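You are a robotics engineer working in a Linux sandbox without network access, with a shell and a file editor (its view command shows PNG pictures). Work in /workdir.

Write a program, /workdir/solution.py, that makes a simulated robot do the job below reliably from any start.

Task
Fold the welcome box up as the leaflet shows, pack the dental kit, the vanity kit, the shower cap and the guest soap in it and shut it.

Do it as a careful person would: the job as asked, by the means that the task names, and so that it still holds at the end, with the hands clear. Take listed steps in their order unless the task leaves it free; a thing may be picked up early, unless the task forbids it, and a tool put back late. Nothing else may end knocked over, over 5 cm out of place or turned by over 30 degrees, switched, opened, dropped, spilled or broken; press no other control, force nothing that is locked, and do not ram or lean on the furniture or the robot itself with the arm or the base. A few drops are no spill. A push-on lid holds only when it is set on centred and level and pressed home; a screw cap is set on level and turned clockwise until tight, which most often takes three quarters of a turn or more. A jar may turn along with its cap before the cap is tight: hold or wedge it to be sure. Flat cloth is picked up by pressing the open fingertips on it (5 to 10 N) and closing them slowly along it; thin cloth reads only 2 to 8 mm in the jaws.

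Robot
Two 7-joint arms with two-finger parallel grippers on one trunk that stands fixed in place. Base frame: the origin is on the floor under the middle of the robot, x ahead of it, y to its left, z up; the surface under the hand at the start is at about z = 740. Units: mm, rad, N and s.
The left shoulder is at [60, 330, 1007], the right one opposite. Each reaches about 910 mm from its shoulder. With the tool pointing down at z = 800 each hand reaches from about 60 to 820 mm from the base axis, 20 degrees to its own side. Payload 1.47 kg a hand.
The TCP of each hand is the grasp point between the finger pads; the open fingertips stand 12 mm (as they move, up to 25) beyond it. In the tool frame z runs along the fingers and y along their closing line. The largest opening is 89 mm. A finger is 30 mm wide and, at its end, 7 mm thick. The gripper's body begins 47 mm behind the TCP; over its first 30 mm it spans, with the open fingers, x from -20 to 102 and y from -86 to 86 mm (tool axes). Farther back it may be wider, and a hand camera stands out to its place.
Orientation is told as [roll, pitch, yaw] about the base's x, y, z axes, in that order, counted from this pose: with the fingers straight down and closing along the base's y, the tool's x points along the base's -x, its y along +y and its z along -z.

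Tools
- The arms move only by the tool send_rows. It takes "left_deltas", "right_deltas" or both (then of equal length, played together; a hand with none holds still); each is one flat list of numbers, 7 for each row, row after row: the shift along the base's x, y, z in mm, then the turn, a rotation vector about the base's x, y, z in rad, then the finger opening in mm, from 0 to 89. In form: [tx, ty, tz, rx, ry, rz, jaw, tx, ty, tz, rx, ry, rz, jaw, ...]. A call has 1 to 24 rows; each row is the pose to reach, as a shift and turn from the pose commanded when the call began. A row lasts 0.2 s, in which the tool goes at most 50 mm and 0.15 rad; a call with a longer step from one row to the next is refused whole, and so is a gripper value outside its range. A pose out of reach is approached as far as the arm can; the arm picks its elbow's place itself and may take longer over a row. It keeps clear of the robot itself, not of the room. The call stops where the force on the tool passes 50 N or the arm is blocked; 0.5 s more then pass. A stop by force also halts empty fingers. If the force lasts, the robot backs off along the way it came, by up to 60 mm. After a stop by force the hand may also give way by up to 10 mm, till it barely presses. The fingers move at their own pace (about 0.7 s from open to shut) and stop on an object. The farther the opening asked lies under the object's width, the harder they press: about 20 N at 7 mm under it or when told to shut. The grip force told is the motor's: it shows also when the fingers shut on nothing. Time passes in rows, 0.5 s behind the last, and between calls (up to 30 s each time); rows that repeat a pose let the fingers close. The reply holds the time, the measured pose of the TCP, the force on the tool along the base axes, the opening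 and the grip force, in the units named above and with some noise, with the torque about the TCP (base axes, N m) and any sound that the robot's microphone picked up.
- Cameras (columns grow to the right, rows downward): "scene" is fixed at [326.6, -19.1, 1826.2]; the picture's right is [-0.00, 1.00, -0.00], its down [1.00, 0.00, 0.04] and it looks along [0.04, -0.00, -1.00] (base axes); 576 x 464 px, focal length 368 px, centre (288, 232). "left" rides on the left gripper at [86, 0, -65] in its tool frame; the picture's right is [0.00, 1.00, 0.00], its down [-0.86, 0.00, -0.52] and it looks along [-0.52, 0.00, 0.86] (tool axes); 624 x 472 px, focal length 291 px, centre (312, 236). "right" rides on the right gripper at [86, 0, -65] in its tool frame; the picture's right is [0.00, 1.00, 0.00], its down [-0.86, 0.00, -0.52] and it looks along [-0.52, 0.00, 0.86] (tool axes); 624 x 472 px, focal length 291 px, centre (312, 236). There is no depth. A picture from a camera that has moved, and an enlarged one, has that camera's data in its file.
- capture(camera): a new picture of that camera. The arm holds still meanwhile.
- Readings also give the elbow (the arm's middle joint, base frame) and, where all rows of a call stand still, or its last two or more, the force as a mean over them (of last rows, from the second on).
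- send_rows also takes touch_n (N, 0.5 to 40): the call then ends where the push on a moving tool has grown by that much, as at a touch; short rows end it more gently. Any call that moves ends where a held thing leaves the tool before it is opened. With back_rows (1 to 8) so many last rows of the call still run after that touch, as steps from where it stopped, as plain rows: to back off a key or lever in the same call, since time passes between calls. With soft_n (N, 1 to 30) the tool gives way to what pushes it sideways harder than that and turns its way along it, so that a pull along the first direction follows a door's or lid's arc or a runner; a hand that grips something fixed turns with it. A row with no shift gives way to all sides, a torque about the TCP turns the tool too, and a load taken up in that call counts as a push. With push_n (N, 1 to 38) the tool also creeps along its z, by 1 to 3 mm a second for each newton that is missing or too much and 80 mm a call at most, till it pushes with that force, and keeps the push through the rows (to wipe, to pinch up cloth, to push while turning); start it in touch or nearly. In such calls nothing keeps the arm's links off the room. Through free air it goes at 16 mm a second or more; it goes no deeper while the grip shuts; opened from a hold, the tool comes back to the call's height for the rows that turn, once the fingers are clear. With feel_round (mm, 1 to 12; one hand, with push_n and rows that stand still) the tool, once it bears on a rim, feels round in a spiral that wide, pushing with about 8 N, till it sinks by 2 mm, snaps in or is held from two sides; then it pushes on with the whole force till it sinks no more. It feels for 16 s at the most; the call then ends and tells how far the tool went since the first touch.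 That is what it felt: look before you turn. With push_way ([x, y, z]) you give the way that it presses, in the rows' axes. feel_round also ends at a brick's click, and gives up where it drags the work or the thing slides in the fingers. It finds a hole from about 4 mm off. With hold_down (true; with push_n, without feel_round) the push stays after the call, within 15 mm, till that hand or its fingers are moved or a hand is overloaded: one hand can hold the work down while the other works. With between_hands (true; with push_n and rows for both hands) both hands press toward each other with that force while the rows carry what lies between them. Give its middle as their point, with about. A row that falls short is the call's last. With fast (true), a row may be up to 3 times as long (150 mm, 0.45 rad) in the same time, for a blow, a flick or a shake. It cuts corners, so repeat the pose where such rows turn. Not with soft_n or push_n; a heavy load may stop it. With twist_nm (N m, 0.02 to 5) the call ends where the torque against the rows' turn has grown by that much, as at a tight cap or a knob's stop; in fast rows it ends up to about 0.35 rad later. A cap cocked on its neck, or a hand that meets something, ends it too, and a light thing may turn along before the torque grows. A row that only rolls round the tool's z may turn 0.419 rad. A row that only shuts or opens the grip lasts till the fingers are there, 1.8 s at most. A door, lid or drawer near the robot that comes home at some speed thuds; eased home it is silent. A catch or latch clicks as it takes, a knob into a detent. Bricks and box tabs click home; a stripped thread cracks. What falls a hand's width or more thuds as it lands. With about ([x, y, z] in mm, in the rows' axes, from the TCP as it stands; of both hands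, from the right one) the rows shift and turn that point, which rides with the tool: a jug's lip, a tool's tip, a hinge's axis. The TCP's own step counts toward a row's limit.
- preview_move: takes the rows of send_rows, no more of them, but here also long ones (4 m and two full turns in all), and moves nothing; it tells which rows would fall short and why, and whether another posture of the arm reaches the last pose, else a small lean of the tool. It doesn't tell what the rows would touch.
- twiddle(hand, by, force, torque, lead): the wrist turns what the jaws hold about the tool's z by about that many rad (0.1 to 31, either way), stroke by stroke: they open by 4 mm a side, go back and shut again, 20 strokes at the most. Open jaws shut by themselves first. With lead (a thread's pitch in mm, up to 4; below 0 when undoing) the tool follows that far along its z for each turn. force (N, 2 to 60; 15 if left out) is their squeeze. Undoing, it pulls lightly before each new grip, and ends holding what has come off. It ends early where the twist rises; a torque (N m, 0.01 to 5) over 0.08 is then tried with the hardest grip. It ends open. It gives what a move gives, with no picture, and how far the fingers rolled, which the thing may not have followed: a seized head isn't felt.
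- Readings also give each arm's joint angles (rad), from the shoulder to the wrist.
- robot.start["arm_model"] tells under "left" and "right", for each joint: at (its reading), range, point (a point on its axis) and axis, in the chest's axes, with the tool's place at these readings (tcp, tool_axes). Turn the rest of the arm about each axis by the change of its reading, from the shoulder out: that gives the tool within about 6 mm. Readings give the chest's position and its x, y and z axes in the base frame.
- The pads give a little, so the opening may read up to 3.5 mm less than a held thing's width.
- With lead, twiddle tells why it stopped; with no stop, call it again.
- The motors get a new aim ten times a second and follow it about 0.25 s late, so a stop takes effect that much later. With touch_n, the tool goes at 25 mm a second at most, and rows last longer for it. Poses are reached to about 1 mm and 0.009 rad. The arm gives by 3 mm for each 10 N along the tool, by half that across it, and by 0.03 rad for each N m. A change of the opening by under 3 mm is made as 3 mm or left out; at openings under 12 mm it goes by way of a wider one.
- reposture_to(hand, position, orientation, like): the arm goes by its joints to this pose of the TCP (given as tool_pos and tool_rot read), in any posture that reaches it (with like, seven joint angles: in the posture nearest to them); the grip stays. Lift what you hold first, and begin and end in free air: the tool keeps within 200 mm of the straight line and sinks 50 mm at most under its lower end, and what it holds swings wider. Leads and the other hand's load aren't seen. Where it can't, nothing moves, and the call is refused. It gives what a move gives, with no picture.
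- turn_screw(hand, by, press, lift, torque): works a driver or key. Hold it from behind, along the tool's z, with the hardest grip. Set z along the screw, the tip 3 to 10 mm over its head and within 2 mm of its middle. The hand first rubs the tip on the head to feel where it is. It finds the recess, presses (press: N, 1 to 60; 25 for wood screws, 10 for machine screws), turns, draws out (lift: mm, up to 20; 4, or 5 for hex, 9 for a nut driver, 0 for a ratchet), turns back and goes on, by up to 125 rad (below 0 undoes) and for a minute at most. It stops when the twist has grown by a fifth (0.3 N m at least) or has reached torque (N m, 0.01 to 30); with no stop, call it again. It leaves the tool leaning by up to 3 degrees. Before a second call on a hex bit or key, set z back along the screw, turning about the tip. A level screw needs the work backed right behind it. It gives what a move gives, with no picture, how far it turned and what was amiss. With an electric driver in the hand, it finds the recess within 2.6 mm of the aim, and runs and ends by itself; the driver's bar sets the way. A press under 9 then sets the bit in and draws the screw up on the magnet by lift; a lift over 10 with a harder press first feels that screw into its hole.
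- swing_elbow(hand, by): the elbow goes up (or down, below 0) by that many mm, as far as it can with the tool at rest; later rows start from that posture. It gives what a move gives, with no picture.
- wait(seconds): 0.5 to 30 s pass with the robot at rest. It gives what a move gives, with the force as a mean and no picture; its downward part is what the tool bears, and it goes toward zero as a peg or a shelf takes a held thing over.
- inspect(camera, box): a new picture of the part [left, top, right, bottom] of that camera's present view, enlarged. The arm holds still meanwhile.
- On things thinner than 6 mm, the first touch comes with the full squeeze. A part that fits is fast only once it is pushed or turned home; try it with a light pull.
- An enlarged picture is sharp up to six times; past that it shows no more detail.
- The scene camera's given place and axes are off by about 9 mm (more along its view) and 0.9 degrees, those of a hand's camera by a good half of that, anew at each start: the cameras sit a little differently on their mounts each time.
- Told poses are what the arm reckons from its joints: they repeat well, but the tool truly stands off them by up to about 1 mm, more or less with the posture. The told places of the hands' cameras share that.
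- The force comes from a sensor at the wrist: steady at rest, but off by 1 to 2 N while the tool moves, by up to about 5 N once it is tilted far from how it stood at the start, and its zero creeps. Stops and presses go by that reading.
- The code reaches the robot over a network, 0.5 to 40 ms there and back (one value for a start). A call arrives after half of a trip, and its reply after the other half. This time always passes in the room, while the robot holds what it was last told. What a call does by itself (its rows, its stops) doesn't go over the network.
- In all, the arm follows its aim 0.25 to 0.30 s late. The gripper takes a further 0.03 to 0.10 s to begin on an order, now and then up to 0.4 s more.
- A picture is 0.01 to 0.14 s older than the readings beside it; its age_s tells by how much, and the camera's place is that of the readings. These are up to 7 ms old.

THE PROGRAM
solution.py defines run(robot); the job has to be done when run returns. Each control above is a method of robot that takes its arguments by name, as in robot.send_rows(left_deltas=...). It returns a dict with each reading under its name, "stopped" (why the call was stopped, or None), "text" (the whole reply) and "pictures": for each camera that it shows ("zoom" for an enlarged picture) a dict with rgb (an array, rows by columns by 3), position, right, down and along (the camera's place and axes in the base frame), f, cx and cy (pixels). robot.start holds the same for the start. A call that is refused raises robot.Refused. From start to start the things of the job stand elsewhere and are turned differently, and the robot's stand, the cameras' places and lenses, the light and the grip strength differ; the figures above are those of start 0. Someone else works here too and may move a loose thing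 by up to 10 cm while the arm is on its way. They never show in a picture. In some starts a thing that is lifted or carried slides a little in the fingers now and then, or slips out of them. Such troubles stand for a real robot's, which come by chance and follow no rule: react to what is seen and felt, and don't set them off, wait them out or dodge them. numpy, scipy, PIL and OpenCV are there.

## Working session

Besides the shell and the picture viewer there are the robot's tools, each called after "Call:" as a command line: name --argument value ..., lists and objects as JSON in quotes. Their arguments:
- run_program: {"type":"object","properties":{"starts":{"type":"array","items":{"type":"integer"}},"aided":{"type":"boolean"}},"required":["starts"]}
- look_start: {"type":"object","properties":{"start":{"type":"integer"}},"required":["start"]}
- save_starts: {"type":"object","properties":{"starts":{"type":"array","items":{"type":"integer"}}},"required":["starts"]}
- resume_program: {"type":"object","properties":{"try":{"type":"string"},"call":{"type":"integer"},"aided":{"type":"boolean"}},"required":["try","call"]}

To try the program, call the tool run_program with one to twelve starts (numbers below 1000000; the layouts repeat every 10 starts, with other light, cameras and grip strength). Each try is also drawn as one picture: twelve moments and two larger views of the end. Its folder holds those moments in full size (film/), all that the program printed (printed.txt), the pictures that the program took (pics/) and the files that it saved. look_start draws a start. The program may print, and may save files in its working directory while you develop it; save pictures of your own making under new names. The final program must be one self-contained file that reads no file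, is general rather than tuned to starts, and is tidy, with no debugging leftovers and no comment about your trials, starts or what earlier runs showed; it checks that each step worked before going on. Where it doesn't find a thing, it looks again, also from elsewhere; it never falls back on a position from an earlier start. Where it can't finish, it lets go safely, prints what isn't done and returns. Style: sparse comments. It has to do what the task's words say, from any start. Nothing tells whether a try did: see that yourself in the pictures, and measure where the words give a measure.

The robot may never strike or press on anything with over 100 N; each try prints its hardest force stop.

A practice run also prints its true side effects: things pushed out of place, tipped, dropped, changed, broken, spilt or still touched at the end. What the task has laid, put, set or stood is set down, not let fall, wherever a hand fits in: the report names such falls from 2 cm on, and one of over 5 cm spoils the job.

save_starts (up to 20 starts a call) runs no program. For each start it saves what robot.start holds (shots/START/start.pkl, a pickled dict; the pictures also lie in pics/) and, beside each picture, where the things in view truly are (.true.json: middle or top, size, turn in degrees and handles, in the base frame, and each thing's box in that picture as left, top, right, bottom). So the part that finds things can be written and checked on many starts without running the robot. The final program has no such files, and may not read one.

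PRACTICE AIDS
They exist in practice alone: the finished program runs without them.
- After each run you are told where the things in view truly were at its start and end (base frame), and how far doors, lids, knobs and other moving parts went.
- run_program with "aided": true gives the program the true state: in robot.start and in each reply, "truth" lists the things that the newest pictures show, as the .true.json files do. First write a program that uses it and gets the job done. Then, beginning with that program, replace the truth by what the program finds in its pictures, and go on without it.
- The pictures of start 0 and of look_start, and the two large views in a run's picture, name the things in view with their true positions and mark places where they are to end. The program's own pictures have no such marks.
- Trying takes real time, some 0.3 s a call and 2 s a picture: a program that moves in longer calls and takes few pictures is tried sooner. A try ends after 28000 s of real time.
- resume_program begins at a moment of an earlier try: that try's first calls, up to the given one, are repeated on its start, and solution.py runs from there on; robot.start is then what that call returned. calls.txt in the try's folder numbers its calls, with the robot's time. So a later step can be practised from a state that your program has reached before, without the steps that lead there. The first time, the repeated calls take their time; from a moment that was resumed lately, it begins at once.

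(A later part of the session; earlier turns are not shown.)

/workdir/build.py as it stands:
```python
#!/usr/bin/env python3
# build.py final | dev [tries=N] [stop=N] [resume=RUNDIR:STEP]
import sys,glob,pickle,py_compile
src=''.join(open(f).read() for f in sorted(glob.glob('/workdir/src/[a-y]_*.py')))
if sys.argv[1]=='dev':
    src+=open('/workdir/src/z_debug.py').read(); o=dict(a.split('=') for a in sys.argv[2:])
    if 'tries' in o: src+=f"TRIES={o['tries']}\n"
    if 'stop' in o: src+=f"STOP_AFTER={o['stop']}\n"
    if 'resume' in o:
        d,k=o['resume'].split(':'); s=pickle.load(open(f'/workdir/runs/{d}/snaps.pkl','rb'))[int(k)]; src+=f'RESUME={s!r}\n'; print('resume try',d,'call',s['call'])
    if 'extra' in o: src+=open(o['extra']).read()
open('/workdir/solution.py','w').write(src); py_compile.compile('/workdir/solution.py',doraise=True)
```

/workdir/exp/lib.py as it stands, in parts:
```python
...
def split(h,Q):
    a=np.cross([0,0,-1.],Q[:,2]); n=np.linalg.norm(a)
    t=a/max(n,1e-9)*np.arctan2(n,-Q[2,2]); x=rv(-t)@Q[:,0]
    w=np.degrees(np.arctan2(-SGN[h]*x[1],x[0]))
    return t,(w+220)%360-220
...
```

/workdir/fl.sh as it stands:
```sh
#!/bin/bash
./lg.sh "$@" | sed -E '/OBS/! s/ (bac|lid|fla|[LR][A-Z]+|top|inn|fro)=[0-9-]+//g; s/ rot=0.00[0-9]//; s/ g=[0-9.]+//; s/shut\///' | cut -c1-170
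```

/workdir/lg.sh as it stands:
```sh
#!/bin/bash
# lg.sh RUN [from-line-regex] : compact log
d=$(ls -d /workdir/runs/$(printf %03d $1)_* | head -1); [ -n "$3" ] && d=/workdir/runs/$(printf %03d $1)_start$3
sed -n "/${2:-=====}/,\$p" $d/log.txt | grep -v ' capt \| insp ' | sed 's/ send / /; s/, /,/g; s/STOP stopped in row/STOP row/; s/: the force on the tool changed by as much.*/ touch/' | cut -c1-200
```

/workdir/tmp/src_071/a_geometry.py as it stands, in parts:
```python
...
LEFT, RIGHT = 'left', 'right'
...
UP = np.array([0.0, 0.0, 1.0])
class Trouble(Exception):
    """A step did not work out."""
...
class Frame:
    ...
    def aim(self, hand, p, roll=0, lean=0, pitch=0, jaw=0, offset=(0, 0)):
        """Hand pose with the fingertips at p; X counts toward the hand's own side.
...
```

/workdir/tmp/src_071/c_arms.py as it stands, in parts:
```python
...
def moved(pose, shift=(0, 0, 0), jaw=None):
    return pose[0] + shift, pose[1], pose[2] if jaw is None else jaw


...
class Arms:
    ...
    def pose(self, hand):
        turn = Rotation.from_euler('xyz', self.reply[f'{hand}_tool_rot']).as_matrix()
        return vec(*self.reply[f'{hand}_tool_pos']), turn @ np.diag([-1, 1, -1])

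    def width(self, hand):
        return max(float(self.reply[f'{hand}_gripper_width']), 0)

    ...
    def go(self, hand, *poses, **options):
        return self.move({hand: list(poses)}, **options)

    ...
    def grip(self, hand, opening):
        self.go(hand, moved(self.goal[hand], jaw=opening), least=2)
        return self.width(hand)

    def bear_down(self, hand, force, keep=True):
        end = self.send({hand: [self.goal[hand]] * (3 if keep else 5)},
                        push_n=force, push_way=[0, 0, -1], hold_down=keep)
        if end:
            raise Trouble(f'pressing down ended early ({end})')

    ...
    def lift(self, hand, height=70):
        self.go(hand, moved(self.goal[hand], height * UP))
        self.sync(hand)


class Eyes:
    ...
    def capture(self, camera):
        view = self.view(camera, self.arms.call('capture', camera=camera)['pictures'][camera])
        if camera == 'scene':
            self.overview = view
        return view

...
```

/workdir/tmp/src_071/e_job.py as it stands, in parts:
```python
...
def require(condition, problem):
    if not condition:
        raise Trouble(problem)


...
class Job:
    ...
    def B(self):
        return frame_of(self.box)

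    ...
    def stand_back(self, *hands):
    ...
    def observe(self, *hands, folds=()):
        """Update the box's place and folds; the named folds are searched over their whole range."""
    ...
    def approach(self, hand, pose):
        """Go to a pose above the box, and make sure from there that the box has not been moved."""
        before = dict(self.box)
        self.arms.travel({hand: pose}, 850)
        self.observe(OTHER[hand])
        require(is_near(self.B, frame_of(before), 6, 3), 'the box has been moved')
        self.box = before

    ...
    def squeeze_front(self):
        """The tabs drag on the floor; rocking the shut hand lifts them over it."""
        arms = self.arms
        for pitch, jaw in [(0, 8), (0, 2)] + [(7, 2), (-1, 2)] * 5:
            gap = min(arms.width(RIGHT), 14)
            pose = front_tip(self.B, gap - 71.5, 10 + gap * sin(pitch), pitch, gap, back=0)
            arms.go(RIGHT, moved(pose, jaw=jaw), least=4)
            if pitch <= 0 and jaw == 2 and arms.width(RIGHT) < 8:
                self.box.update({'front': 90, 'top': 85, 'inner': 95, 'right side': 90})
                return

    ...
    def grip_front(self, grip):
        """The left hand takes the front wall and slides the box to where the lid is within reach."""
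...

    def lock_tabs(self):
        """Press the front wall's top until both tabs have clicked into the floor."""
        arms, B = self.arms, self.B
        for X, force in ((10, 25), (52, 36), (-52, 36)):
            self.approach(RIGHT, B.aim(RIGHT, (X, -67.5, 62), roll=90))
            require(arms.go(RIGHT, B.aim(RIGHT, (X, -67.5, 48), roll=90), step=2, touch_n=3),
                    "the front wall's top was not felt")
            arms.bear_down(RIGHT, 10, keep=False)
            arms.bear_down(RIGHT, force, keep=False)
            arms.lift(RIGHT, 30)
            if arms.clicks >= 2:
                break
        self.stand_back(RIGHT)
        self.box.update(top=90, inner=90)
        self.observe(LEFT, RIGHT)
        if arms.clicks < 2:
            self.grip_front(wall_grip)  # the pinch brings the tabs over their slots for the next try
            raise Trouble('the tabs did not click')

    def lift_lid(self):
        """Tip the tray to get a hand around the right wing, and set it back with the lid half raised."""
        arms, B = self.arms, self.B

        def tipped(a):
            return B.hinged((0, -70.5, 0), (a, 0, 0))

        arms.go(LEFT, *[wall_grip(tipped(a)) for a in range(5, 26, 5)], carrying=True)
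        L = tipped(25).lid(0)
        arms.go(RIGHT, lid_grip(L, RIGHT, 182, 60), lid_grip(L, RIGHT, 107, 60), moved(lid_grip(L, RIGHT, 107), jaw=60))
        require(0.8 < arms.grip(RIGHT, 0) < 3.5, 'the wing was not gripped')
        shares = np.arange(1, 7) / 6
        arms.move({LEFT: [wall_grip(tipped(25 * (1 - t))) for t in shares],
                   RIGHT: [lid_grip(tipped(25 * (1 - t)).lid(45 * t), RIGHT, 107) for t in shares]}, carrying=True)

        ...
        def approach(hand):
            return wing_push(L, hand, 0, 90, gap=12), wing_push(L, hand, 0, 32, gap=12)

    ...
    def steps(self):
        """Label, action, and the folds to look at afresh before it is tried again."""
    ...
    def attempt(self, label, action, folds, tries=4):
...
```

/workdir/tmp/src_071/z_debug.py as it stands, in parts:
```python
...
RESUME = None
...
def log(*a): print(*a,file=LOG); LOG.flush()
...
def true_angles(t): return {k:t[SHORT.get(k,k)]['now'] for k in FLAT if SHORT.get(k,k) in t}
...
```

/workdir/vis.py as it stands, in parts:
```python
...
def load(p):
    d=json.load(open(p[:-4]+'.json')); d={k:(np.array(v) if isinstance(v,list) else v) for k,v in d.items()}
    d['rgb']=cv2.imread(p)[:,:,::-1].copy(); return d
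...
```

View /workdir/tmp/m.png

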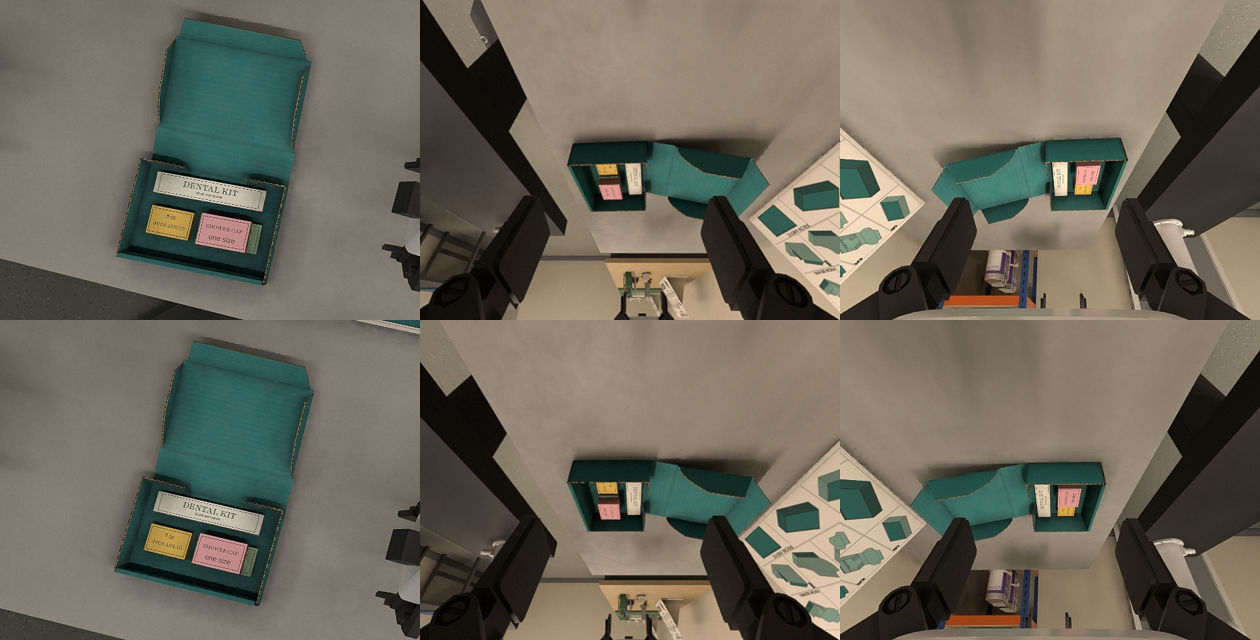

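Call:
run_program --starts '[114,110]' --aided true

```text
start 114: the program ran to its end; ended at 592 s after 369 calls; force stops 0; side effects: none; picture: runs/072_start114/film.png
truly, at the start (base frame, mm): welcome box middle [511.0, -1.0, 741.0], turned -123.0 degrees; dental kit middle [603.0, -432.0, 749.0], turned 5.0 degrees; welcome box inside top [512.0, -2.0, 742.0], turned -123.0 degrees; vanity kit middle [442.0, -257.0, 749.0], turned -66.0 degrees; shower cap middle [447.0, 244.0, 749.0], turned -160.0 degrees; guest soap middle [655.0, 248.0, 749.0], turned -12.0 degrees; welcome box left front ear middle [498.0, 153.0, 741.0], turned to -0.0 degrees (shut 90.0, open 0.0); welcome box front wall middle [431.0, 51.0, 741.0], turned to -0.0 degrees (shut 90.0, open 0.0); welcome box wall top middle [408.0, 67.0, 741.0], turned to -0.0 degrees (shut 90.0, open 0.0); welcome box inner wall middle [384.0, 82.0, 741.0], turned to -0.0 degrees (shut 90.0, open 0.0); welcome box left side middle [578.0, 101.0, 741.0], turned to 0.0 degrees (shut 90.0, open 0.0); welcome box right side middle [444.0, -103.0, 741.0], turned to 0.0 degrees (shut 90.0, open 0.0); welcome box right back ear middle [524.0, -155.0, 741.0], turned to 0.0 degrees (shut 90.0, open 0.0); welcome box left back ear middle [658.0, 48.0, 741.0], turned to 0.0 degrees (shut 90.0, open 0.0); welcome box right front ear middle [364.0, -50.0, 741.0], turned to -0.0 degrees (shut 90.0, open 0.0); welcome box back wall middle [591.0, -54.0, 741.0], turned to -0.0 degrees (shut 90.0, open 0.0)
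truly, at the end (base frame, mm): welcome box middle [433.0, -2.0, 741.0], turned -90.0 degrees; welcome box right lid wing middle [435.0, -93.0, 772.0], turned to 93.7 degrees (shut 90.0, open 0.0); welcome box right side middle [433.0, -98.0, 767.0], turned to 89.3 degrees (shut 90.0, open 0.0); welcome box left lid wing middle [435.0, 89.0, 772.0], turned to 94.4 degrees (shut 90.0, open 0.0); welcome box left side middle [433.0, 94.0, 767.0], turned to 89.3 degrees (shut 90.0, open 0.0); welcome box lid middle [438.0, -2.0, 792.0], turned to 92.8 degrees (shut 90.0, open 0.0); welcome box back wall middle [503.0, -2.0, 767.0], turned to 87.7 degrees (shut 90.0, open 0.0); welcome box wall top middle [365.0, -2.0, 793.0], turned to 90.1 degrees (shut 90.0, open 0.0); welcome box lid flap middle [371.0, -2.0, 770.0], turned to 87.0 degrees (shut 90.0, open 0.0); welcome box inner wall middle [368.0, -2.0, 767.0], turned to 89.1 degrees (shut 90.0, open 0.0); welcome box front wall middle [363.0, -2.0, 767.0], turned to 89.5 degrees (shut 90.0, open 0.0)
truly, parts that move: welcome box left front ear turns from 90 (shut) to 0 (open) degrees: -0 at the start, -12.3 to 159.5 on the way, 89.6 at the end; welcome box front wall turns from 90 (shut) to 0 (open) degrees: -0 at the start, -0 to 90.6 on the way, 89.5 at the end; welcome box wall top turns from 90 (shut) to 0 (open) degrees: -0 at the start, -0 to 102.8 on the way, 90.1 at the end; welcome box inner wall turns from 90 (shut) to 0 (open) degrees: -0 at the start, -0 to 102.1 on the way, 89.1 at the end; welcome box left side turns from 90 (shut) to 0 (open) degrees: 0 at the start, 0 to 143.7 on the way, 89.3 at the end; welcome box right side turns from 90 (shut) to 0 (open) degrees: 0 at the start, 0 to 143.6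 on the way, 89.3 at the end; welcome box right back ear turns from 90 (shut) to 0 (open) degrees: 0 at the start, -12.1 to 159.3 on the way, 89.5 at the end; welcome box left back ear turns from 90 (shut) to 0 (open) degrees: 0 at the start, -12.2 to 159.2 on the way, 89.5 at the end
Trying to pack the guest soap: the grip was lost.
end {'fro': 90, 'top': 90, 'inn': 89, 'bac': 88, 'lid': 93, 'fla': 87, 'RS': 89, 'RW': 94, 'RFE': 90, 'RBE': 90, 'LS': 89, 'LW': 94, 'LBE': 90}

start 110: the program ran to its end; ended at 462 s after 323 calls; force stops 1, the hardest at 50 N; side effects: none; picture: runs/072_start110/film.png
truly, at the start (base frame, mm): welcome box middle [432.0, -39.0, 741.0], turned -81.0 degrees; dental kit middle [541.0, -299.0, 749.0], turned 64.0 degrees; welcome box inside top [433.0, -39.0, 742.0], turned -81.0 degrees; vanity kit middle [386.0, -393.0, 749.0], turned -180.0 degrees; shower cap middle [618.0, 246.0, 749.0], turned 68.0 degrees; guest soap middle [347.0, 252.0, 749.0], turned 49.0 degrees; welcome box right side middle [450.0, -160.0, 741.0], turned to 0.0 degrees (shut 90.0, open 0.0); welcome box right front ear middle [354.0, -174.0, 741.0], turned to -0.0 degrees (shut 90.0, open 0.0); welcome box left side middle [414.0, 82.0, 741.0], turned to 0.0 degrees (shut 90.0, open 0.0); welcome box left front ear middle [318.0, 67.0, 741.0], turned to -0.0 degrees (shut 90.0, open 0.0); welcome box right back ear middle [544.0, -146.0, 741.0], turned to 0.0 degrees (shut 90.0, open 0.0); welcome box front wall middle [337.0, -53.0, 741.0], turned to -0.0 degrees (shut 90.0, open 0.0); welcome box left back ear middle [508.0, 95.0, 741.0], turned to 0.0 degrees (shut 90.0, open 0.0); welcome box wall top middle [309.0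, -58.0, 741.0], turned to -0.0 degrees (shut 90.0, open 0.0); welcome box inner wall middle [281.0, -62.0, 741.0], turned to -0.0 degrees (shut 90.0, open 0.0); welcome box back wall middle [526.0, -25.0, 741.0], turned to -0.0 degrees (shut 90.0, open 0.0)
truly, at the end (base frame, mm): welcome box middle [456.0, 2.0, 741.0], turned -90.0 degrees; dental kit middle [541.0, -299.0, 749.0], turned 64.0 degrees; welcome box inside top [457.0, 2.0, 742.0], turned -90.0 degrees; vanity kit middle [386.0, -393.0, 749.0], turned -180.0 degrees; shower cap middle [620.0, 268.0, 749.0], turned 67.0 degrees; guest soap middle [338.0, 324.0, 749.0], turned 52.0 degrees; welcome box left side middle [456.0, 98.0, 767.0], turned to 89.0 degrees (shut 90.0, open 0.0); welcome box right side middle [457.0, -95.0, 767.0], turned to 88.8 degrees (shut 90.0, open 0.0); welcome box left back ear middle [522.0, 71.0, 767.0], turned to 91.0 degrees (shut 90.0, open 0.0); welcome box right back ear middle [526.0, -67.0, 767.0], turned to 85.9 degrees (shut 90.0, open 0.0); welcome box left lid wing middle [647.0, 115.0, 741.0], turned to 0.1 degrees (shut 90.0, open 0.0); welcome box wall top middle [389.0, 2.0, 794.0], turned to 73.5 degrees (shut 90.0, open 0.0); welcome box right lid wing middle [648.0, -110.0, 741.0], turned to 0.1 degrees (shut 90.0, open 0.0); welcome box inner wall middle [392.0, 2.0, 769.0], turned to 105.1 degrees (shut 90.0, open 0.0); welcome box front wall middle [386.0, 2.0, 767.0], turned to 89.6 degrees (shut 90.0, open 0.0); welcome box back wall middle [552.0, 2.0, 741.0], turned to -0.0 degrees (shut 90.0, open 0.0)
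truly, parts that move: welcome box right side turns from 90 (shut) to 0 (open) degrees: 0 at the start, 0 to 143.1 on the way, 88.8 at the end; welcome box right front ear turns from 90 (shut) to 0 (open) degrees: -0 at the start, -11 to 159.7 on the way, 89.6 at the end; welcome box left side turns from 90 (shut) to 0 (open) degrees: 0 at the start, 0 to 144.1 on the way, 89 at the end; welcome box left front ear turns from 90 (shut) to 0 (open) degrees: -0 at the start, -13.1 to 160.7 on the way, 89.6 at the end; welcome box right back ear turns from 90 (shut) to 0 (open) degrees: 0 at the start, -11 to 158.3 on the way, 85.9 at the end; welcome box front wall turns from 90 (shut) to 0 (open) degrees: -0 at the start, -0 to 90.6 on the way, 89.6 at the end; welcome box left back ear turns from 90 (shut) to 0 (open) degrees: 0 at the start, -13.1 to 159.8 on the way, 91 at the end; welcome box wall top turns from 90 (shut) to 0 (open) degrees: -0 at the start, -0 to 99.8 on the way, 73.5 at the end
Trying to make room: the grip was lost.
Trying to lock its tabs: the box has been moved.
Trying to lock its tabs: the tabs did not click.
Trying to lock its tabs: the tabs did not click.
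Trying to lock its tabs: a move ended early (stopped in row 1 (right hand): the force on the tool passed its limit at 50 N (the readings are from after the stop); the commanded pose is now the measured one).
Not done: lock its tabs
end {'fro': 90, 'top': 74, 'inn': 105, 'bac': 0, 'RS': 89, 'RW': 0, 'RFE': 90, 'RBE': 86, 'LS': 89, 'LW': 0, 'LFE': 90, 'LBE': 91}
```

```bash
cd /workdir && ./lg.sh 72 '===== 4' 110 | sed -E 's/ [0-9.-]+\/[0-9.None-]+\/[0-9.None-]+//; s/ j7=[0-9.-]+//; s/ rot=0.00[0-9]//' | cut -c1-170
```

```text
===== 4 fold the front wall call 180
181 300.0 hold_side/approach |l [460,104,828] F=[0.4,-1.2,0.3] w=43.9  BOX=[426.1,3.0,-91.0]
   OBS [427.1,3.3,-91.1] err [1.0,0.3,-0.2] 
184 303.1 fold_front/hold_side |l [450,98,774] F=[0.0,-1.1,0.6] w=30.1  BOX=[426.1,3.0,-91.0]
185 304.5 hold_side/grip |l [449,99,774] F=[0.0,-1.1,0.5] w=2.0 g=24.2 LS=92 BOX=[425.2,4.3,-91.9]
186 305.7 hold_side/bear_down |l [450,98,773] F=[-3.1,1.2,12.1] w=2.0 g=24.1  BOX=[426.3,4.0,-91.6]
   OBS [427.4,3.7,-91.8] err [1.1,-0.3,-0.2] 
189 309.8 fold_front/raise_front |r [215,-16,772] F=[1.3,-0.6,1.4] w=0.0 g=23.1  BOX=[426.8,3.0,-91.8]
190 312.1 fold_front/raise_front |r [233,-16,743] F=[-1.1,-1.2,1.3] w=0.0 g=22.6  BOX=[427.3,3.0,-91.6]
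191 314.7 fold_front/raise_front |r [338,-20,842] F=[0.6,-0.8,1.3] w=0.0 g=22.0 fro=83 top=7 inn=6 BOX=[430.6,4.0,-90.9]
192 317.3 fold_front/raise_front |r [363,-21,811] F=[-0.3,-0.5,4.6] w=42.5 fro=91 top=72 inn=13 RS=86 RFE=103 BOX=[430.6,3.0,-90.9]
193 318.3 fold_front |r [366,-21,805] F=[-0.7,-0.1,4.0] w=38.0 top=92 inn=11 RS=91 RFE=99 BOX=[430.6,3.0,-90.9]
194 319.3 fold_front |r [369,-21,802] F=[1.2,-1.3,9.2] w=36.0 inn=22 BOX=[430.6,3.0,-90.9]
195 320.3 fold_front |r [367,-21,793] F=[0.8,-0.3,2.5] w=31.1 inn=42 RFE=92 BOX=[430.6,3.0,-90.9]
196 321.3 fold_front |r [366,-21,789] F=[1.4,-0.3,3.1] w=25.6 fro=89 top=97 inn=53 RFE=90 BOX=[430.0,3.2,-91.2]
197 322.3 fold_front |r [368,-22,782] F=[1.3,0.2,2.0] w=25.6 inn=56 BOX=[429.8,3.2,-91.2]
198 323.3 fold_front |r [366,-21,776] F=[1.5,1.1,1.7] w=20.9 top=100 inn=63 LFE=90 BOX=[429.4,3.4,-91.4]
199 324.9 fold_front/squeeze_front |r [364,-21,776] F=[2.3,0.0,0.3] w=12.8 g=12.3 top=80 inn=92 RS=89 BOX=[428.6,3.0,-91.5]
200 326.5 fold_front/squeeze_front |r [361,-22,775] F=[-2.7,-0.5,1.4] w=6.5 g=12.2 top=73 inn=107 BOX=[429.4,3.2,-91.4]
201 327.9 fold_front |r [360,-21,777] F=[0.2,0.2,0.2] w=24.8 inn=105 BOX=[429.4,3.0,-91.5]
202 328.9 fold_front/lift |r [359,-20,847] F=[0.2,0.3,0.7] w=24.8  BOX=[429.4,3.0,-91.5]
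203 330.1 fold_front/grip |l [451,99,767] F=[0.7,0.7,4.9] w=30.8  BOX=[428.8,0.0,-91.7]
204 331.3 fold_front/lift |l [449,98,841] F=[0.3,-1.7,0.2] w=30.1  BOX=[428.0,-0.6,-91.9]
205 335.1 fold_front/stand_back |r [458,-255,962] F=[0.7,0.9,-0.7] w=88.7 |l [457,255,961] F=[-0.5,-1.3,0.0] w=88.4  BOX=[428.0,-0.7,-91.8] None/None/None
206 338.4 repo unwind/swing_to
   OBS [429.2,-0.5,-91.8] err [1.2,0.1,-0.0] fro=88/nan top=88/73 inn=97/106 LBE=98/92
===== 5 lock its tabs call 209
210 341.6 lock_tabs/approach |r [361,-8,826] F=[0.0,0.7,0.4] w=0.0 g=22.5  BOX=[428.0,-0.6,-91.9]
   OBS [429.0,0.2,-92.0] err [1.0,0.8,-0.1] top=85/73 inn=95/106
213 343.8 lock_tabs |r [361,-8,820] F=[-0.1,0.1,1.1] w=0.0 g=23.1  BOX=[428.2,-0.2,-91.9] STOP row 6 (right hand) touch
214 345.4 lock_tabs/bear_down |r [362,-8,819] F=[-1.8,-2.1,10.6] w=0.0 g=21.7 LS=89 BOX=[428.6,0.0,-91.5]
215 347.0 lock_tabs/bear_down |r [364,-6,819] F=[-4.5,-5.3,24.9] w=0.0 g=21.6  BOX=[430.6,1.0,-91.5]
216 347.9 lock_tabs/lift |r [361,-8,837] F=[0.2,0.3,0.4] w=0.0 g=22.9  BOX=[430.6,1.0,-91.5] rot=0.012
217 349.1 lock_tabs/approach |r [360,-50,826] F=[0.0,0.4,0.2] w=0.0 g=23.1  BOX=[430.6,1.0,-91.5]
   OBS [431.5,1.2,-92.0] err [0.9,0.2,-0.4] top=85/74 inn=95/105
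220 351.4 lock_tabs |r [360,-50,820] F=[-0.2,0.3,1.1] w=0.0 g=22.7  BOX=[430.6,1.0,-91.5] STOP row 6 (right hand) touch
221 353.0 lock_tabs/bear_down |r [361,-50,819] F=[-2.0,-1.3,9.3] w=0.0 g=22.8  BOX=[430.8,1.0,-91.7]
222 354.6 lock_tabs/bear_down |r [364,-49,818] F=[-7.2,-9.2,36.9] w=0.0 g=22.2 fro=91 BOX=[433.2,2.2,-91.9] rot=0.014
223 355.4 lock_tabs/lift |r [359,-51,832] F=[-0.1,-0.2,0.6] w=0.0 g=22.5  BOX=[434.6,2.2,-91.7] rot=0.014
224 357.0 lock_tabs/approach |r [364,55,827] F=[0.1,0.1,0.4] w=0.0 g=22.4  BOX=[434.6,2.2,-91.7]
   OBS [435.4,3.0,-92.0] err [0.8,0.8,-0.3] top=85/74 inn=95/105
227 358.9 draw_back/grip |r [364,54,827] F=[0.1,0.2,0.3] w=16.0  BOX=[434.6,2.2,-91.7]
228 360.1 let_go/draw_back |r [364,54,907] F=[0.1,0.2,0.3] w=16.0  BOX=[434.6,2.2,-91.7]
229 363.5 draw_back/stand_back |r [465,-253,961] F=[0.9,0.9,-0.9] w=88.7  BOX=[434.7,2.0,-91.5] None/None/None
230 364.3 draw_back/stand_back |l [466,254,962] F=[0.0,-1.1,-0.1] w=88.4  BOX=[434.7,2.0,-91.5] None/None/None
   OBS [435.5,2.4,-91.9] err [0.9,0.4,-0.4] top=88/74 inn=96/105
234 368.0 lock_tabs/approach |r [368,-5,826] F=[0.2,0.3,0.3] w=0.0 g=22.3  BOX=[434.6,2.2,-91.7]
   OBS [435.4,3.1,-92.0] err [0.8,0.9,-0.4] top=85/74 inn=95/105
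237 370.2 lock_tabs |r [368,-6,820] F=[0.0,0.5,1.0] w=0.0 g=22.5  BOX=[434.8,3.0,-91.7] STOP row 5 (right hand) touch
238 371.8 lock_tabs/bear_down |r [369,-5,819] F=[-1.4,-1.7,9.9] w=0.0 g=23.1  BOX=[436.8,3.2,-91.9]
239 373.4 lock_tabs/bear_down |r [370,-5,819] F=[-5.5,-6.0,25.2] w=0.0 g=21.9  BOX=[437.0,3.2,-91.9]
240 374.2 lock_tabs/lift |r [368,-6,837] F=[0.2,0.2,0.1] w=0.0 g=22.9  BOX=[436.8,3.2,-91.9]
241 375.4 lock_tabs/approach |r [366,-47,827] F=[0.2,0.3,0.4] w=0.0 g=23.1  BOX=[436.8,3.2,-91.9]
   OBS [437.6,4.0,-92.2] err [0.8,0.8,-0.3] top=86/74 inn=95/105
244 377.6 lock_tabs |r [367,-48,819] F=[-0.1,0.1,1.2] w=0.0 g=22.9  BOX=[436.8,3.2,-91.9] STOP row 6 (right hand) touch
245 379.2 lock_tabs/bear_down |r [369,-47,819] F=[-0.7,-0.9,9.9] w=0.0 g=22.5  BOX=[439.2,4.0,-91.7]
246 380.8 lock_tabs/bear_down |r [370,-47,818] F=[-8.4,-10.6,37.5] w=0.0 g=22.0  BOX=[439.2,4.0,-91.7]
247 381.6 lock_tabs/lift |r [367,-47,832] F=[0.1,0.1,0.2] w=0.0 g=22.4  BOX=[439.2,4.0,-91.7] rot=0.011
248 383.2 lock_tabs/approach |r [370,58,826] F=[-0.6,-0.1,0.5] w=0.0 g=22.7  BOX=[439.2,4.0,-91.7]
   OBS [440.2,4.3,-92.0] err [1.0,0.3,-0.3] top=85/74 inn=95/104
251 385.5 lock_tabs |r [370,56,819] F=[0.0,0.2,1.4] w=0.0 g=22.6  BOX=[439.2,4.0,-91.7] STOP row 6 (right hand) touch
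252 387.1 lock_tabs/bear_down |r [371,57,818] F=[-1.7,-2.3,10.2] w=0.0 g=22.5  BOX=[440.4,4.2,-92.1]
253 388.7 lock_tabs/bear_down |r [376,63,818] F=[-1.4,-1.4,33.9] w=0.0 g=22.7  BOX=[445.6,10.0,-92.2] rot=0.023
254 389.5 lock_tabs/lift |r [369,56,826] F=[-0.2,0.6,0.2] w=0.0 g=23.1  BOX=[440.6,4.0,-91.5] rot=0.025
255 393.3 lock_tabs/stand_back |r [466,-253,962] F=[0.7,0.9,-0.8] w=88.7  BOX=[440.7,4.0,-91.5] None/None/None
   OBS [441.5,3.6,-91.8] err [0.9,-0.4,-0.3] top=93/74 inn=91/104
259 396.1 grip_front/approach |l [375,35,830] F=[-0.1,-1.1,0.3] w=31.7  BOX=[440.6,4.0,-91.5]
   OBS [441.6,3.5,-91.8] err [1.0,-0.5,-0.2] top=92/74 inn=92/104
262 397.9 lock_tabs/grip_front |l [375,36,780] F=[0.2,-0.9,0.2] w=31.7  BOX=[440.6,4.0,-91.5]
263 399.3 grip_front/grip |l [375,36,780] F=[0.2,-0.9,0.0] w=6.5 g=28.0 inn=107 BOX=[441.0,3.8,-91.9]
264 400.5 lock_tabs/grip_front |l [375,30,780] F=[-0.1,-1.3,0.0] w=6.5 g=28.1  BOX=[441.8,0.0,-90.0]
265 401.3 draw_back/stand_back |r [472,-254,962] F=[0.8,1.0,-0.9] w=88.4  BOX=[441.6,0.0,-90.2]
266 402.5 draw_back/grip |l [375,30,780] F=[-0.1,-1.2,0.0] w=22.3 inn=105 BOX=[441.2,0.0,-90.0]
267 403.5 let_go/draw_back |l [374,30,859] F=[-0.2,-1.3,-0.3] w=22.3  BOX=[441.2,0.0,-90.0]
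268 405.9 draw_back/stand_back |l [473,254,962] F=[-0.6,-1.4,-0.4] w=88.7  BOX=[441.0,0.0,-90.0] None/None/None
   OBS [442.5,0.7,-90.3] err [1.5,0.7,-0.3] top=93/73 inn=91/105
272 408.8 lock_tabs/approach |r [374,-8,827] F=[-0.3,0.5,-0.1] w=0.0 g=20.2  BOX=[441.2,0.0,-90.0]
   OBS [442.1,0.7,-90.3] err [0.9,0.7,-0.3] top=90/73 inn=90/105
275 411.1 lock_tabs |r [375,-9,819] F=[0.0,0.3,0.9] w=0.0 g=20.3  BOX=[441.2,0.0,-90.0] STOP row 6 (right hand) touch
276 412.6 lock_tabs/bear_down |r [376,-9,819] F=[-1.5,-1.7,8.6] w=0.0 g=21.8  BOX=[441.6,0.8,-90.3]
277 414.2 lock_tabs/bear_down |r [378,-7,819] F=[-4.3,-6.0,25.5] w=0.0 g=21.8  BOX=[443.6,1.8,-90.3]
278 415.1 lock_tabs/lift |r [375,-9,835] F=[0.1,0.1,-0.3] w=0.0 g=20.4  BOX=[445.0,1.8,-90.5]
279 416.3 lock_tabs/approach |r [375,-51,827] F=[0.0,0.4,0.1] w=0.0 g=20.7  BOX=[445.0,1.8,-90.5]
   OBS [445.9,2.5,-90.6] err [0.9,0.7,-0.1] top=90/74 inn=90/105
282 418.4 lock_tabs |r [375,-51,820] F=[-0.3,0.2,1.2] w=0.0 g=20.7  BOX=[445.4,2.0,-90.2] STOP row 6 (right hand) touch
283 420.1 lock_tabs/bear_down |r [376,-50,819] F=[-2.0,-1.3,9.1] w=0.0 g=21.1  BOX=[445.4,2.2,-90.3]
284 421.6 lock_tabs/bear_down |r [382,-45,818] F=[-2.8,-1.6,35.7] w=0.0 g=20.0  BOX=[452.4,7.8,-90.3] rot=0.024
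285 422.6 lock_tabs/lift |r [374,-51,828] F=[-0.2,0.1,0.0] w=0.0 g=20.5  BOX=[445.8,2.0,-90.0] rot=0.026
286 425.0 lock_tabs/approach |r [377,52,827] F=[-0.3,0.3,0.2] w=0.0 g=21.0  BOX=[445.8,2.0,-90.0]
   OBS [446.6,2.5,-90.4] err [0.8,0.5,-0.4] top=90/74 inn=90/105
289 427.4 lock_tabs |r [376,52,820] F=[-0.3,0.2,1.0] w=0.0 g=20.2  BOX=[446.0,2.0,-90.0] STOP row 7 (right hand) touch
290 429.0 lock_tabs/bear_down |r [377,53,819] F=[-1.8,-2.3,10.1] w=0.0 g=20.6  BOX=[446.4,2.8,-90.3]
291 430.6 lock_tabs/bear_down |r [380,54,818] F=[-7.1,-10.2,35.8] w=0.0 g=20.8  BOX=[448.6,4.0,-90.2] rot=0.010
292 431.4 lock_tabs/lift |r [376,52,829] F=[-0.2,0.3,0.2] w=0.0 g=20.6  BOX=[448.6,4.0,-90.2] rot=0.014
293 434.3 lock_tabs/stand_back |r [473,-254,962] F=[0.5,0.8,-1.0] w=88.7  BOX=[448.7,4.0,-90.3] None/None/None
   OBS [449.7,4.1,-90.5] err [1.1,0.1,-0.2] top=93/74 inn=91/105
297 437.1 grip_front/approach |l [382,34,830] F=[-0.4,-1.0,0.1] w=32.0  BOX=[448.6,4.0,-90.2]
   OBS [449.8,4.1,-90.6] err [1.2,0.1,-0.4] top=92/74 inn=92/105
300 438.9 lock_tabs/grip_front |l [383,35,780] F=[0.3,-1.4,0.6] w=32.0  BOX=[448.6,4.0,-90.2]
301 440.3 grip_front/grip |l [383,35,780] F=[0.2,-1.3,0.6] w=6.5 g=28.1 inn=107 BOX=[449.6,4.0,-90.2]
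302 441.5 lock_tabs/grip_front |l [374,29,780] F=[0.2,-1.2,0.6] w=6.5 g=27.7  BOX=[441.8,-1.0,-89.8]
303 442.3 draw_back/stand_back |r [471,-254,961] F=[0.6,0.8,-0.7] w=88.7  BOX=[442.4,-1.0,-89.8] rot=0.010
304 443.5 draw_back/grip |l [375,29,780] F=[0.4,-1.2,0.7] w=22.3 inn=105 BOX=[441.6,-1.0,-89.8]
305 444.5 let_go/draw_back |l [375,30,859] F=[0.5,-1.0,0.1] w=22.3  BOX=[441.6,-1.0,-89.8]
306 446.9 draw_back/stand_back |l [472,254,962] F=[0.1,-1.2,0.2] w=88.7  BOX=[441.7,-1.0,-89.7] None/None/None
   OBS [443.0,-0.4,-89.9] err [1.3,0.6,-0.2] top=93/73 inn=91/105
310 449.8 lock_tabs/approach |r [375,-9,826] F=[0.0,0.4,0.4] w=0.0 g=22.4  BOX=[441.6,-1.0,-89.8]
   OBS [442.5,-0.4,-90.0] err [0.9,0.6,-0.2] top=90/73 inn=90/105
313 452.0 lock_tabs |r [375,-10,819] F=[-0.4,0.2,1.1] w=0.0 g=22.4  BOX=[441.6,-0.8,-89.7] STOP row 5 (right hand) touch
314 453.6 lock_tabs/bear_down |r [376,-10,819] F=[-1.9,-1.9,10.3] w=0.0 g=21.8  BOX=[442.4,-0.2,-89.7]
315 455.2 lock_tabs/bear_down |r [378,-8,819] F=[-4.7,-5.8,24.6] w=0.0 g=22.0  BOX=[443.6,1.0,-89.8]
316 456.0 lock_tabs/lift |r [379,-8,819] F=[0.7,0.9,6.4] w=0.0 g=22.7  BOX=[447.6,1.8,-89.7] STOP row 1 (right hand): the force on the tool passed its limit at 50 N (t
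317 457.2 draw_back/grip |r [378,-8,820] F=[-1.1,0.2,3.1] w=15.7  BOX=[456.2,2.0,-89.8]
318 458.3 let_go/draw_back |r [377,-9,899] F=[0.0,0.8,0.2] w=16.0  BOX=[456.4,2.0,-89.8]
319 461.4 draw_back/stand_back |r [472,-253,961] F=[0.5,1.1,-0.9] w=88.7  BOX=[456.3,2.0,-89.7] None/None/None
320 462.2 draw_back/stand_back |l [472,254,962] F=[0.1,-1.5,0.0] w=88.7  BOX=[456.3,2.0,-89.7] None/None/None
END {'fro': 90,'top': 74,'inn': 105,'bac': 0,'RS': 89,'RW': 0,'RFE': 90,'RBE': 86,'LS': 89,'LW': 0,'LFE': 90,'LBE': 91} {'dental kit': ([299.0,98.0,9.0],0),'vanity kit': 
```

```bash
cd /workdir && python3 - <<'E'
import glob,pickle,re
for d in sorted(glob.glob('runs/0[4-7]*')):
    try: O=pickle.load(open(d+'/obs.pkl','rb')); S=pickle.load(open(d+'/snaps.pkl','rb')); L=open(d+'/log.txt').read()
    except Exception: continue
    if 5 not in S or '===== 5 lock' not in L: continue
    c=S[5]['call']; o=[o for o in O if o['n0']>=c]
    if not o: continue
    t=o[0]['truth']; g=lambda k:t[k]['now'] if k in t else float('nan')
    seg=L.split('===== 5')[1].split('=====')[0]
    cl=[(re.search(r'F=\[[^\]]*\]',l).group(0).split(',')[-1][:-1], l.count('click')) for l in seg.splitlines() if 'bear_down' in l or 'click' in l]
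    sq=re.findall(r'squeeze_front.* w=([0-9.]+)',L)
    print(d[5:],'x%.0f'%o[0]['after']['x'],g('front wall'),g('wall top'),g('inner wall'),'sum %.1f'%(g('wall top')+g('inner wall')),'S',g('left side'),g('right side'),sq,cl[:4])
E
```

```text
046_start3 x478 nan 89.0 90.2 sum 179.2 S 89.2 89.2 [] [(' 8.5', 2), (' 25.5', 0)]
048_start2 x476 nan 89.9 89.3 sum 179.2 S 89.3 89.3 [] [(' 0.5', 2), (' 10.3', 0), (' 25.4', 0)]
048_start5 x476 nan 89.4 89.8 sum 179.2 S 89.2 89.2 [] [(' 9.0', 2), (' 24.6', 0)]
049_start0 x428 89.5 89.3 89.9 sum 179.2 S 89.4 89.2 [] [(' 0.2', 2), (' 8.7', 0), (' 25.4', 0)]
050_start4 x430 nan 89.7 89.5 sum 179.2 S 89.2 89.2 [] [(' 9.5', 2), (' 25.8', 0)]
050_start6 x498 89.5 89.2 90.0 sum 179.2 S 89.2 89.2 [] [(' 0.1', 2), (' 10.2', 0), (' 24.7', 0)]
050_start7 x476 nan 90.1 89.1 sum 179.2 S 89.3 89.3 [] [(' 10.3', 2), (' 25.1', 0)]
050_start9 x498 nan 89.4 89.8 sum 179.2 S 89.2 89.2 [] [(' 10.4', 2), (' 24.0', 0)]
053_start0 x425 89.5 89.1 90.1 sum 179.2 S 89.2 89.2 ['16.8', '16.5', '9.9', '6.4'] [(' 0.2', 2), (' 9.7', 0), (' 25.7', 0)]
053_start5 x475 nan 89.3 89.9 sum 179.2 S 89.2 89.2 ['10.3', '6.4'] [(' 9.3', 2), (' 24.8', 0)]
053_start8 x500 89.5 88.8 90.4 sum 179.2 S 89.2 89.2 ['12.3', '6.3'] [(' 0.3', 2), (' 10.9', 0), (' 25.2', 0)]
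055_start30 x430 89.5 91.3 87.9 sum 179.2 S 90.9 89.4 ['14.7', '6.4'] [(' 1.0', 2), (' 11.0', 0), (' 26.3', 0)]
055_start31 x497 nan 89.4 89.8 sum 179.2 S 89.2 89.2 ['11.8', '6.5'] [(' 0.7', 2), (' 10.1', 0), (' 24.3', 0)]
055_start32 x475 nan 89.2 90.0 sum 179.2 S 89.2 89.2 ['11.9', '6.5'] [(' 9.7', 2), (' 24.0', 0)]
055_start33 x474 nan 88.6 90.6 sum 179.2 S 89.2 89.2 ['7.6', '6.4'] [(' 8.8', 2), (' 24.7', 0)]
055_start34 x426 89.5 89.8 89.4 sum 179.2 S 89.2 89.2 ['13.6', '6.5'] [(' 0.9', 2), (' 9.7', 0), (' 24.9', 0)]
055_start36 x497 89.5 87.9 91.3 sum 179.2 S 89.2 89.2 ['9.7', '6.4'] [(' 9.9', 2), (' 24.4', 0)]
055_start39 x497 nan 89.0 90.2 sum 179.2 S 89.2 89.2 ['9.9', '6.4'] [(' 10.1', 2), (' 23.7', 0)]
061_start48 x499 89.5 82.5 96.6 sum 179.1 S 91.3 89.5 ['15.6', '15.2', '9.9', '6.4'] [(' 0.5', 2), (' 10.5', 0), (' 25.3', 0)]
061_start50 x431 89.5 80.5 98.7 sum 179.2 S 91.2 88.8 ['9.2', '6.4'] [(' 0.4', 2), (' 10.9', 0), (' 25.5', 0)]
061_start52 x477 89.5 85.5 93.6 sum 179.1 S 91.4 89.0 ['6.4', '6.4'] [(' 0.5', 2), (' 10.4', 0), (' 24.8', 0)]
061_start55 x481 89.5 80.8 98.3 sum 179.1 S 91.3 88.9 ['10.0', '6.5'] [(' 10.4', 2), (' 24.0', 0)]
072_start110 x429 89.7 73.2 105.6 sum 178.8 S 91.4 88.7 ['12.8', '6.5'] [(' 10.6', 0), (' 24.9', 0), (' 9.3', 0), (' 36.9', 0)]
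072_start114 x430 89.5 83.5 95.6 sum 179.1 S 91.3 88.9 ['14.9', '6.5'] [(' -0.1', 2), (' 9.4', 0), (' 25.8', 0)]
```

```bash
cd /workdir && cat > tmp/x5.py <<'E'
FINE=1
def run(robot):
    job=Job(robot); NC[0]=RESUME['call']; job.box,job.items,job.edge,job.edge_slope,job.holder=RESUME['job']; job.eyes.mounts.update(RESUME['mounts'])
    arms=job.arms
    def st(tag):
        job.eyes.capture('scene'); A=true_angles(TR); print(tag,[A.get(k) for k in('front','top','inner')],arms.clicks,arms.pose(LEFT)[0].round(1),arms.reply['left_contact_force'])
    job.eyes.capture('scene'); job.observe(LEFT,RIGHT); st('start')
    job.grip_front(wall_grip); st('pinched')
    for f in (10,20,30):
        arms.bear_down(LEFT,f,keep=False); st(f)
    arms.grip(LEFT,25); st('open'); arms.lift(LEFT); job.stand_back(LEFT); job.observe(LEFT,RIGHT)
    job.attempt(*job.steps()[5],1); st('end')
E
./build.py dev resume=072_start110:5 extra=tmp/x5.py
```

```text
resume try 072_start110 call 209
```

Call:
resume_program --try "072_start110" --call 209 --aided true

```text
start 110: the program ran to its end; ended at 369 s after 37 calls; force stops 0; side effects: none; picture: runs/073_start110/film.png
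truly, at the start (base frame, mm): welcome box middle [432.0, -39.0, 741.0], turned -81.0 degrees; dental kit middle [541.0, -299.0, 749.0], turned 64.0 degrees; welcome box inside top [433.0, -39.0, 742.0], turned -81.0 degrees; vanity kit middle [386.0, -393.0, 749.0], turned -180.0 degrees; shower cap middle [618.0, 246.0, 749.0], turned 68.0 degrees; guest soap middle [347.0, 252.0, 749.0], turned 49.0 degrees; welcome box right side middle [450.0, -160.0, 741.0], turned to 0.0 degrees (shut 90.0, open 0.0); welcome box right front ear middle [354.0, -174.0, 741.0], turned to -0.0 degrees (shut 90.0, open 0.0); welcome box left side middle [414.0, 82.0, 741.0], turned to 0.0 degrees (shut 90.0, open 0.0); welcome box left front ear middle [318.0, 67.0, 741.0], turned to -0.0 degrees (shut 90.0, open 0.0); welcome box right back ear middle [544.0, -146.0, 741.0], turned to 0.0 degrees (shut 90.0, open 0.0); welcome box front wall middle [337.0, -53.0, 741.0], turned to -0.0 degrees (shut 90.0, open 0.0); welcome box left back ear middle [508.0, 95.0, 741.0], turned to 0.0 degrees (shut 90.0, open 0.0); welcome box wall top middle [309.0, -58.0, 741.0], turned to -0.0 degrees (shut 90.0, open 0.0); welcome box inner wall middle [281.0, -62.0, 741.0], turned to -0.0 degrees (shut 90.0, open 0.0); welcome box back wall middle [526.0, -25.0, 741.0], turned to -0.0 degrees (shut 90.0, open 0.0)
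truly, at the end (base frame, mm): welcome box middle [443.0, -2.0, 741.0], turned -90.0 degrees; dental kit middle [541.0, -299.0, 749.0], turned 64.0 degrees; welcome box inside top [445.0, -2.0, 742.0], turned -90.0 degrees; vanity kit middle [386.0, -393.0, 749.0], turned -180.0 degrees; shower cap middle [620.0, 268.0, 749.0], turned 67.0 degrees; guest soap middle [338.0, 324.0, 749.0], turned 52.0 degrees; welcome box right side middle [443.0, -98.0, 767.0], turned to 89.2 degrees (shut 90.0, open 0.0); welcome box left side middle [443.0, 95.0, 767.0], turned to 89.2 degrees (shut 90.0, open 0.0); welcome box right back ear middle [513.0, -70.0, 767.0], turned to 86.0 degrees (shut 90.0, open 0.0); welcome box left back ear middle [510.0, 67.0, 767.0], turned to 92.0 degrees (shut 90.0, open 0.0); welcome box right lid wing middle [635.0, -114.0, 741.0], turned to 0.1 degrees (shut 90.0, open 0.0); welcome box left lid wing middle [635.0, 111.0, 741.0], turned to 0.0 degrees (shut 90.0, open 0.0); welcome box wall top middle [376.0, -2.0, 793.0], turned to 89.3 degrees (shut 90.0, open 0.0); welcome box inner wall middle [379.0, -2.0, 767.0], turned to 90.0 degrees (shut 90.0, open 0.0); welcome box front wall middle [374.0, -2.0, 767.0], turned to 89.5 degrees (shut 90.0, open 0.0); welcome box back wall middle [539.0, -2.0, 741.0], turned to -0.0 degrees (shut 90.0, open 0.0)
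truly, parts that move: welcome box right side turns from 90 (shut) to 0 (open) degrees: 0 at the start, 0 to 143.1 on the way, 89.2 at the end; welcome box right front ear turns from 90 (shut) to 0 (open) degrees: -0 at the start, -11 to 159.7 on the way, 89.6 at the end; welcome box left side turns from 90 (shut) to 0 (open) degrees: 0 at the start, 0 to 144.1 on the way, 89.2 at the end; welcome box left front ear turns from 90 (shut) to 0 (open) degrees: -0 at the start, -13.1 to 160.7 on the way, 89.6 at the end; welcome box right back ear turns from 90 (shut) to 0 (open) degrees: 0 at the start, -11 to 158.3 on the way, 86 at the end; welcome box front wall turns from 90 (shut) to 0 (open) degrees: -0 at the start, -0 to 90.6 on the way, 89.5 at the end; welcome box left back ear turns from 90 (shut) to 0 (open) degrees: 0 at the start, -13.1 to 159.8 on the way, 92 at the end; welcome box wall top turns from 90 (shut) to 0 (open) degrees: -0 at the start, -0 to 99.8 on the way, 89.3 at the end
start [89.7, 73.2, 105.6] 0 [457.1 254.  960.8] [-0.2, -1.2, -0.3]
pinched [89.8, 73.8, 106.5] 0 [374.7  30.  779.6] [-0.6, -1.3, 1.4]
10 [89.8, 74.0, 106.4] 0 [375.4  29.4 779.4] [-1.9, 0.2, 8.8]
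20 [89.9, 74.3, 106.1] 0 [376.2  28.8 779.5] [-4.9, 2.4, 19.2]
30 [90.0, 76.6, 103.8] 0 [376.4  28.7 779.3] [-8.3, 6.2, 30.3]
open [89.6, 77.7, 101.3] 0 [376.4  28.6 779.3] [-0.1, -1.5, 0.5]
end [89.5, 89.3, 90.0] 2 [472.7 254.2 961.3] [-0.6, -1.0, -0.1]
```

```bash
cd /workdir && python3 - <<'E'
p='src/e_job.py'; s=open(p).read()
s=s.replace('''        """The tabs drag on the floor; rocking the shut hand lifts them over it."""''','''        """Rocking the shut hand lifts the tabs over the floor; sliding it down draws them into their slots."""''')
s=s.replace('''arms.width(RIGHT) < 8:
                self.box.update({'front\'''','''arms.width(RIGHT) < 8:
                arms.bear_down(RIGHT, 25, keep=False)
                self.box.update({'front\'''')
old=s[s.index("    def lock_tabs"):s.index("    def lift_lid")]
new='''    def lock_tabs(self):
        """Press the front wall's top until both tabs have clicked into the floor."""
        arms = self.arms
        self.box.update(top=90, inner=90)
        for X, force in ((10, 25), (52, 30), (-52, 30)):
            over = self.B.aim(RIGHT, (X, -67.5, 62), roll=90)
            self.approach(RIGHT, over)
            require(arms.go(RIGHT, moved(over, -14 * UP), step=2, touch_n=3), "the front wall's top was not felt")
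            arms.bear_down(RIGHT, 10, keep=False)
            arms.bear_down(RIGHT, force, keep=False)
            arms.lift(RIGHT, 30)
            self.stand_back(RIGHT)
            self.observe(LEFT, RIGHT)
            if arms.clicks >= 2:
                return
        self.grip_front(wall_grip)
        arms.bear_down(LEFT, 38, keep=False)  # draws the tabs into their slots for the next try
        arms.grip(LEFT, 25)
        raise Trouble('the tabs did not click')

'''
s=s.replace(old,new); open(p,'w').write(s)
from PIL import Image,ImageDraw
import glob
fs=[f for f in sorted(glob.glob('runs/071_start114/pics/*.png')) if 270<int(f.split('/')[-1][:3])<389]
print([f.split('/')[-1][:-4] for f in fs])
fs=fs[-30:]
W=Image.new('RGB',(6*260,5*197))
for i,f in enumerate(fs):
    im=Image.open(f).resize((260,197)); ImageDraw.Draw(im).text((3,3),f.split('/')[-1][:-4],fill='yellow'); W.paste(im,(i%6*260,i//6*197))
W.save('tmp/m.png')
E
./build.py dev resume=072_start110:4 stop=5 extra=tmp/x3.py
```

```text
['295_zoom', '296_left', '297_right', '299_right', '305_zoom', '306_left', '309_right', '315_right', '318_right', '324_zoom', '325_left', '328_right', '334_right', '337_left', '343_zoom', '344_right', '347_left', '353_left', '356_left', '364_left', '366_left', '371_zoom', '372_right', '373_scene', '374_zoom', '377_left', '383_left', '386_zoom', '387_left', '388_right']
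resume try 072_start110 call 180
```

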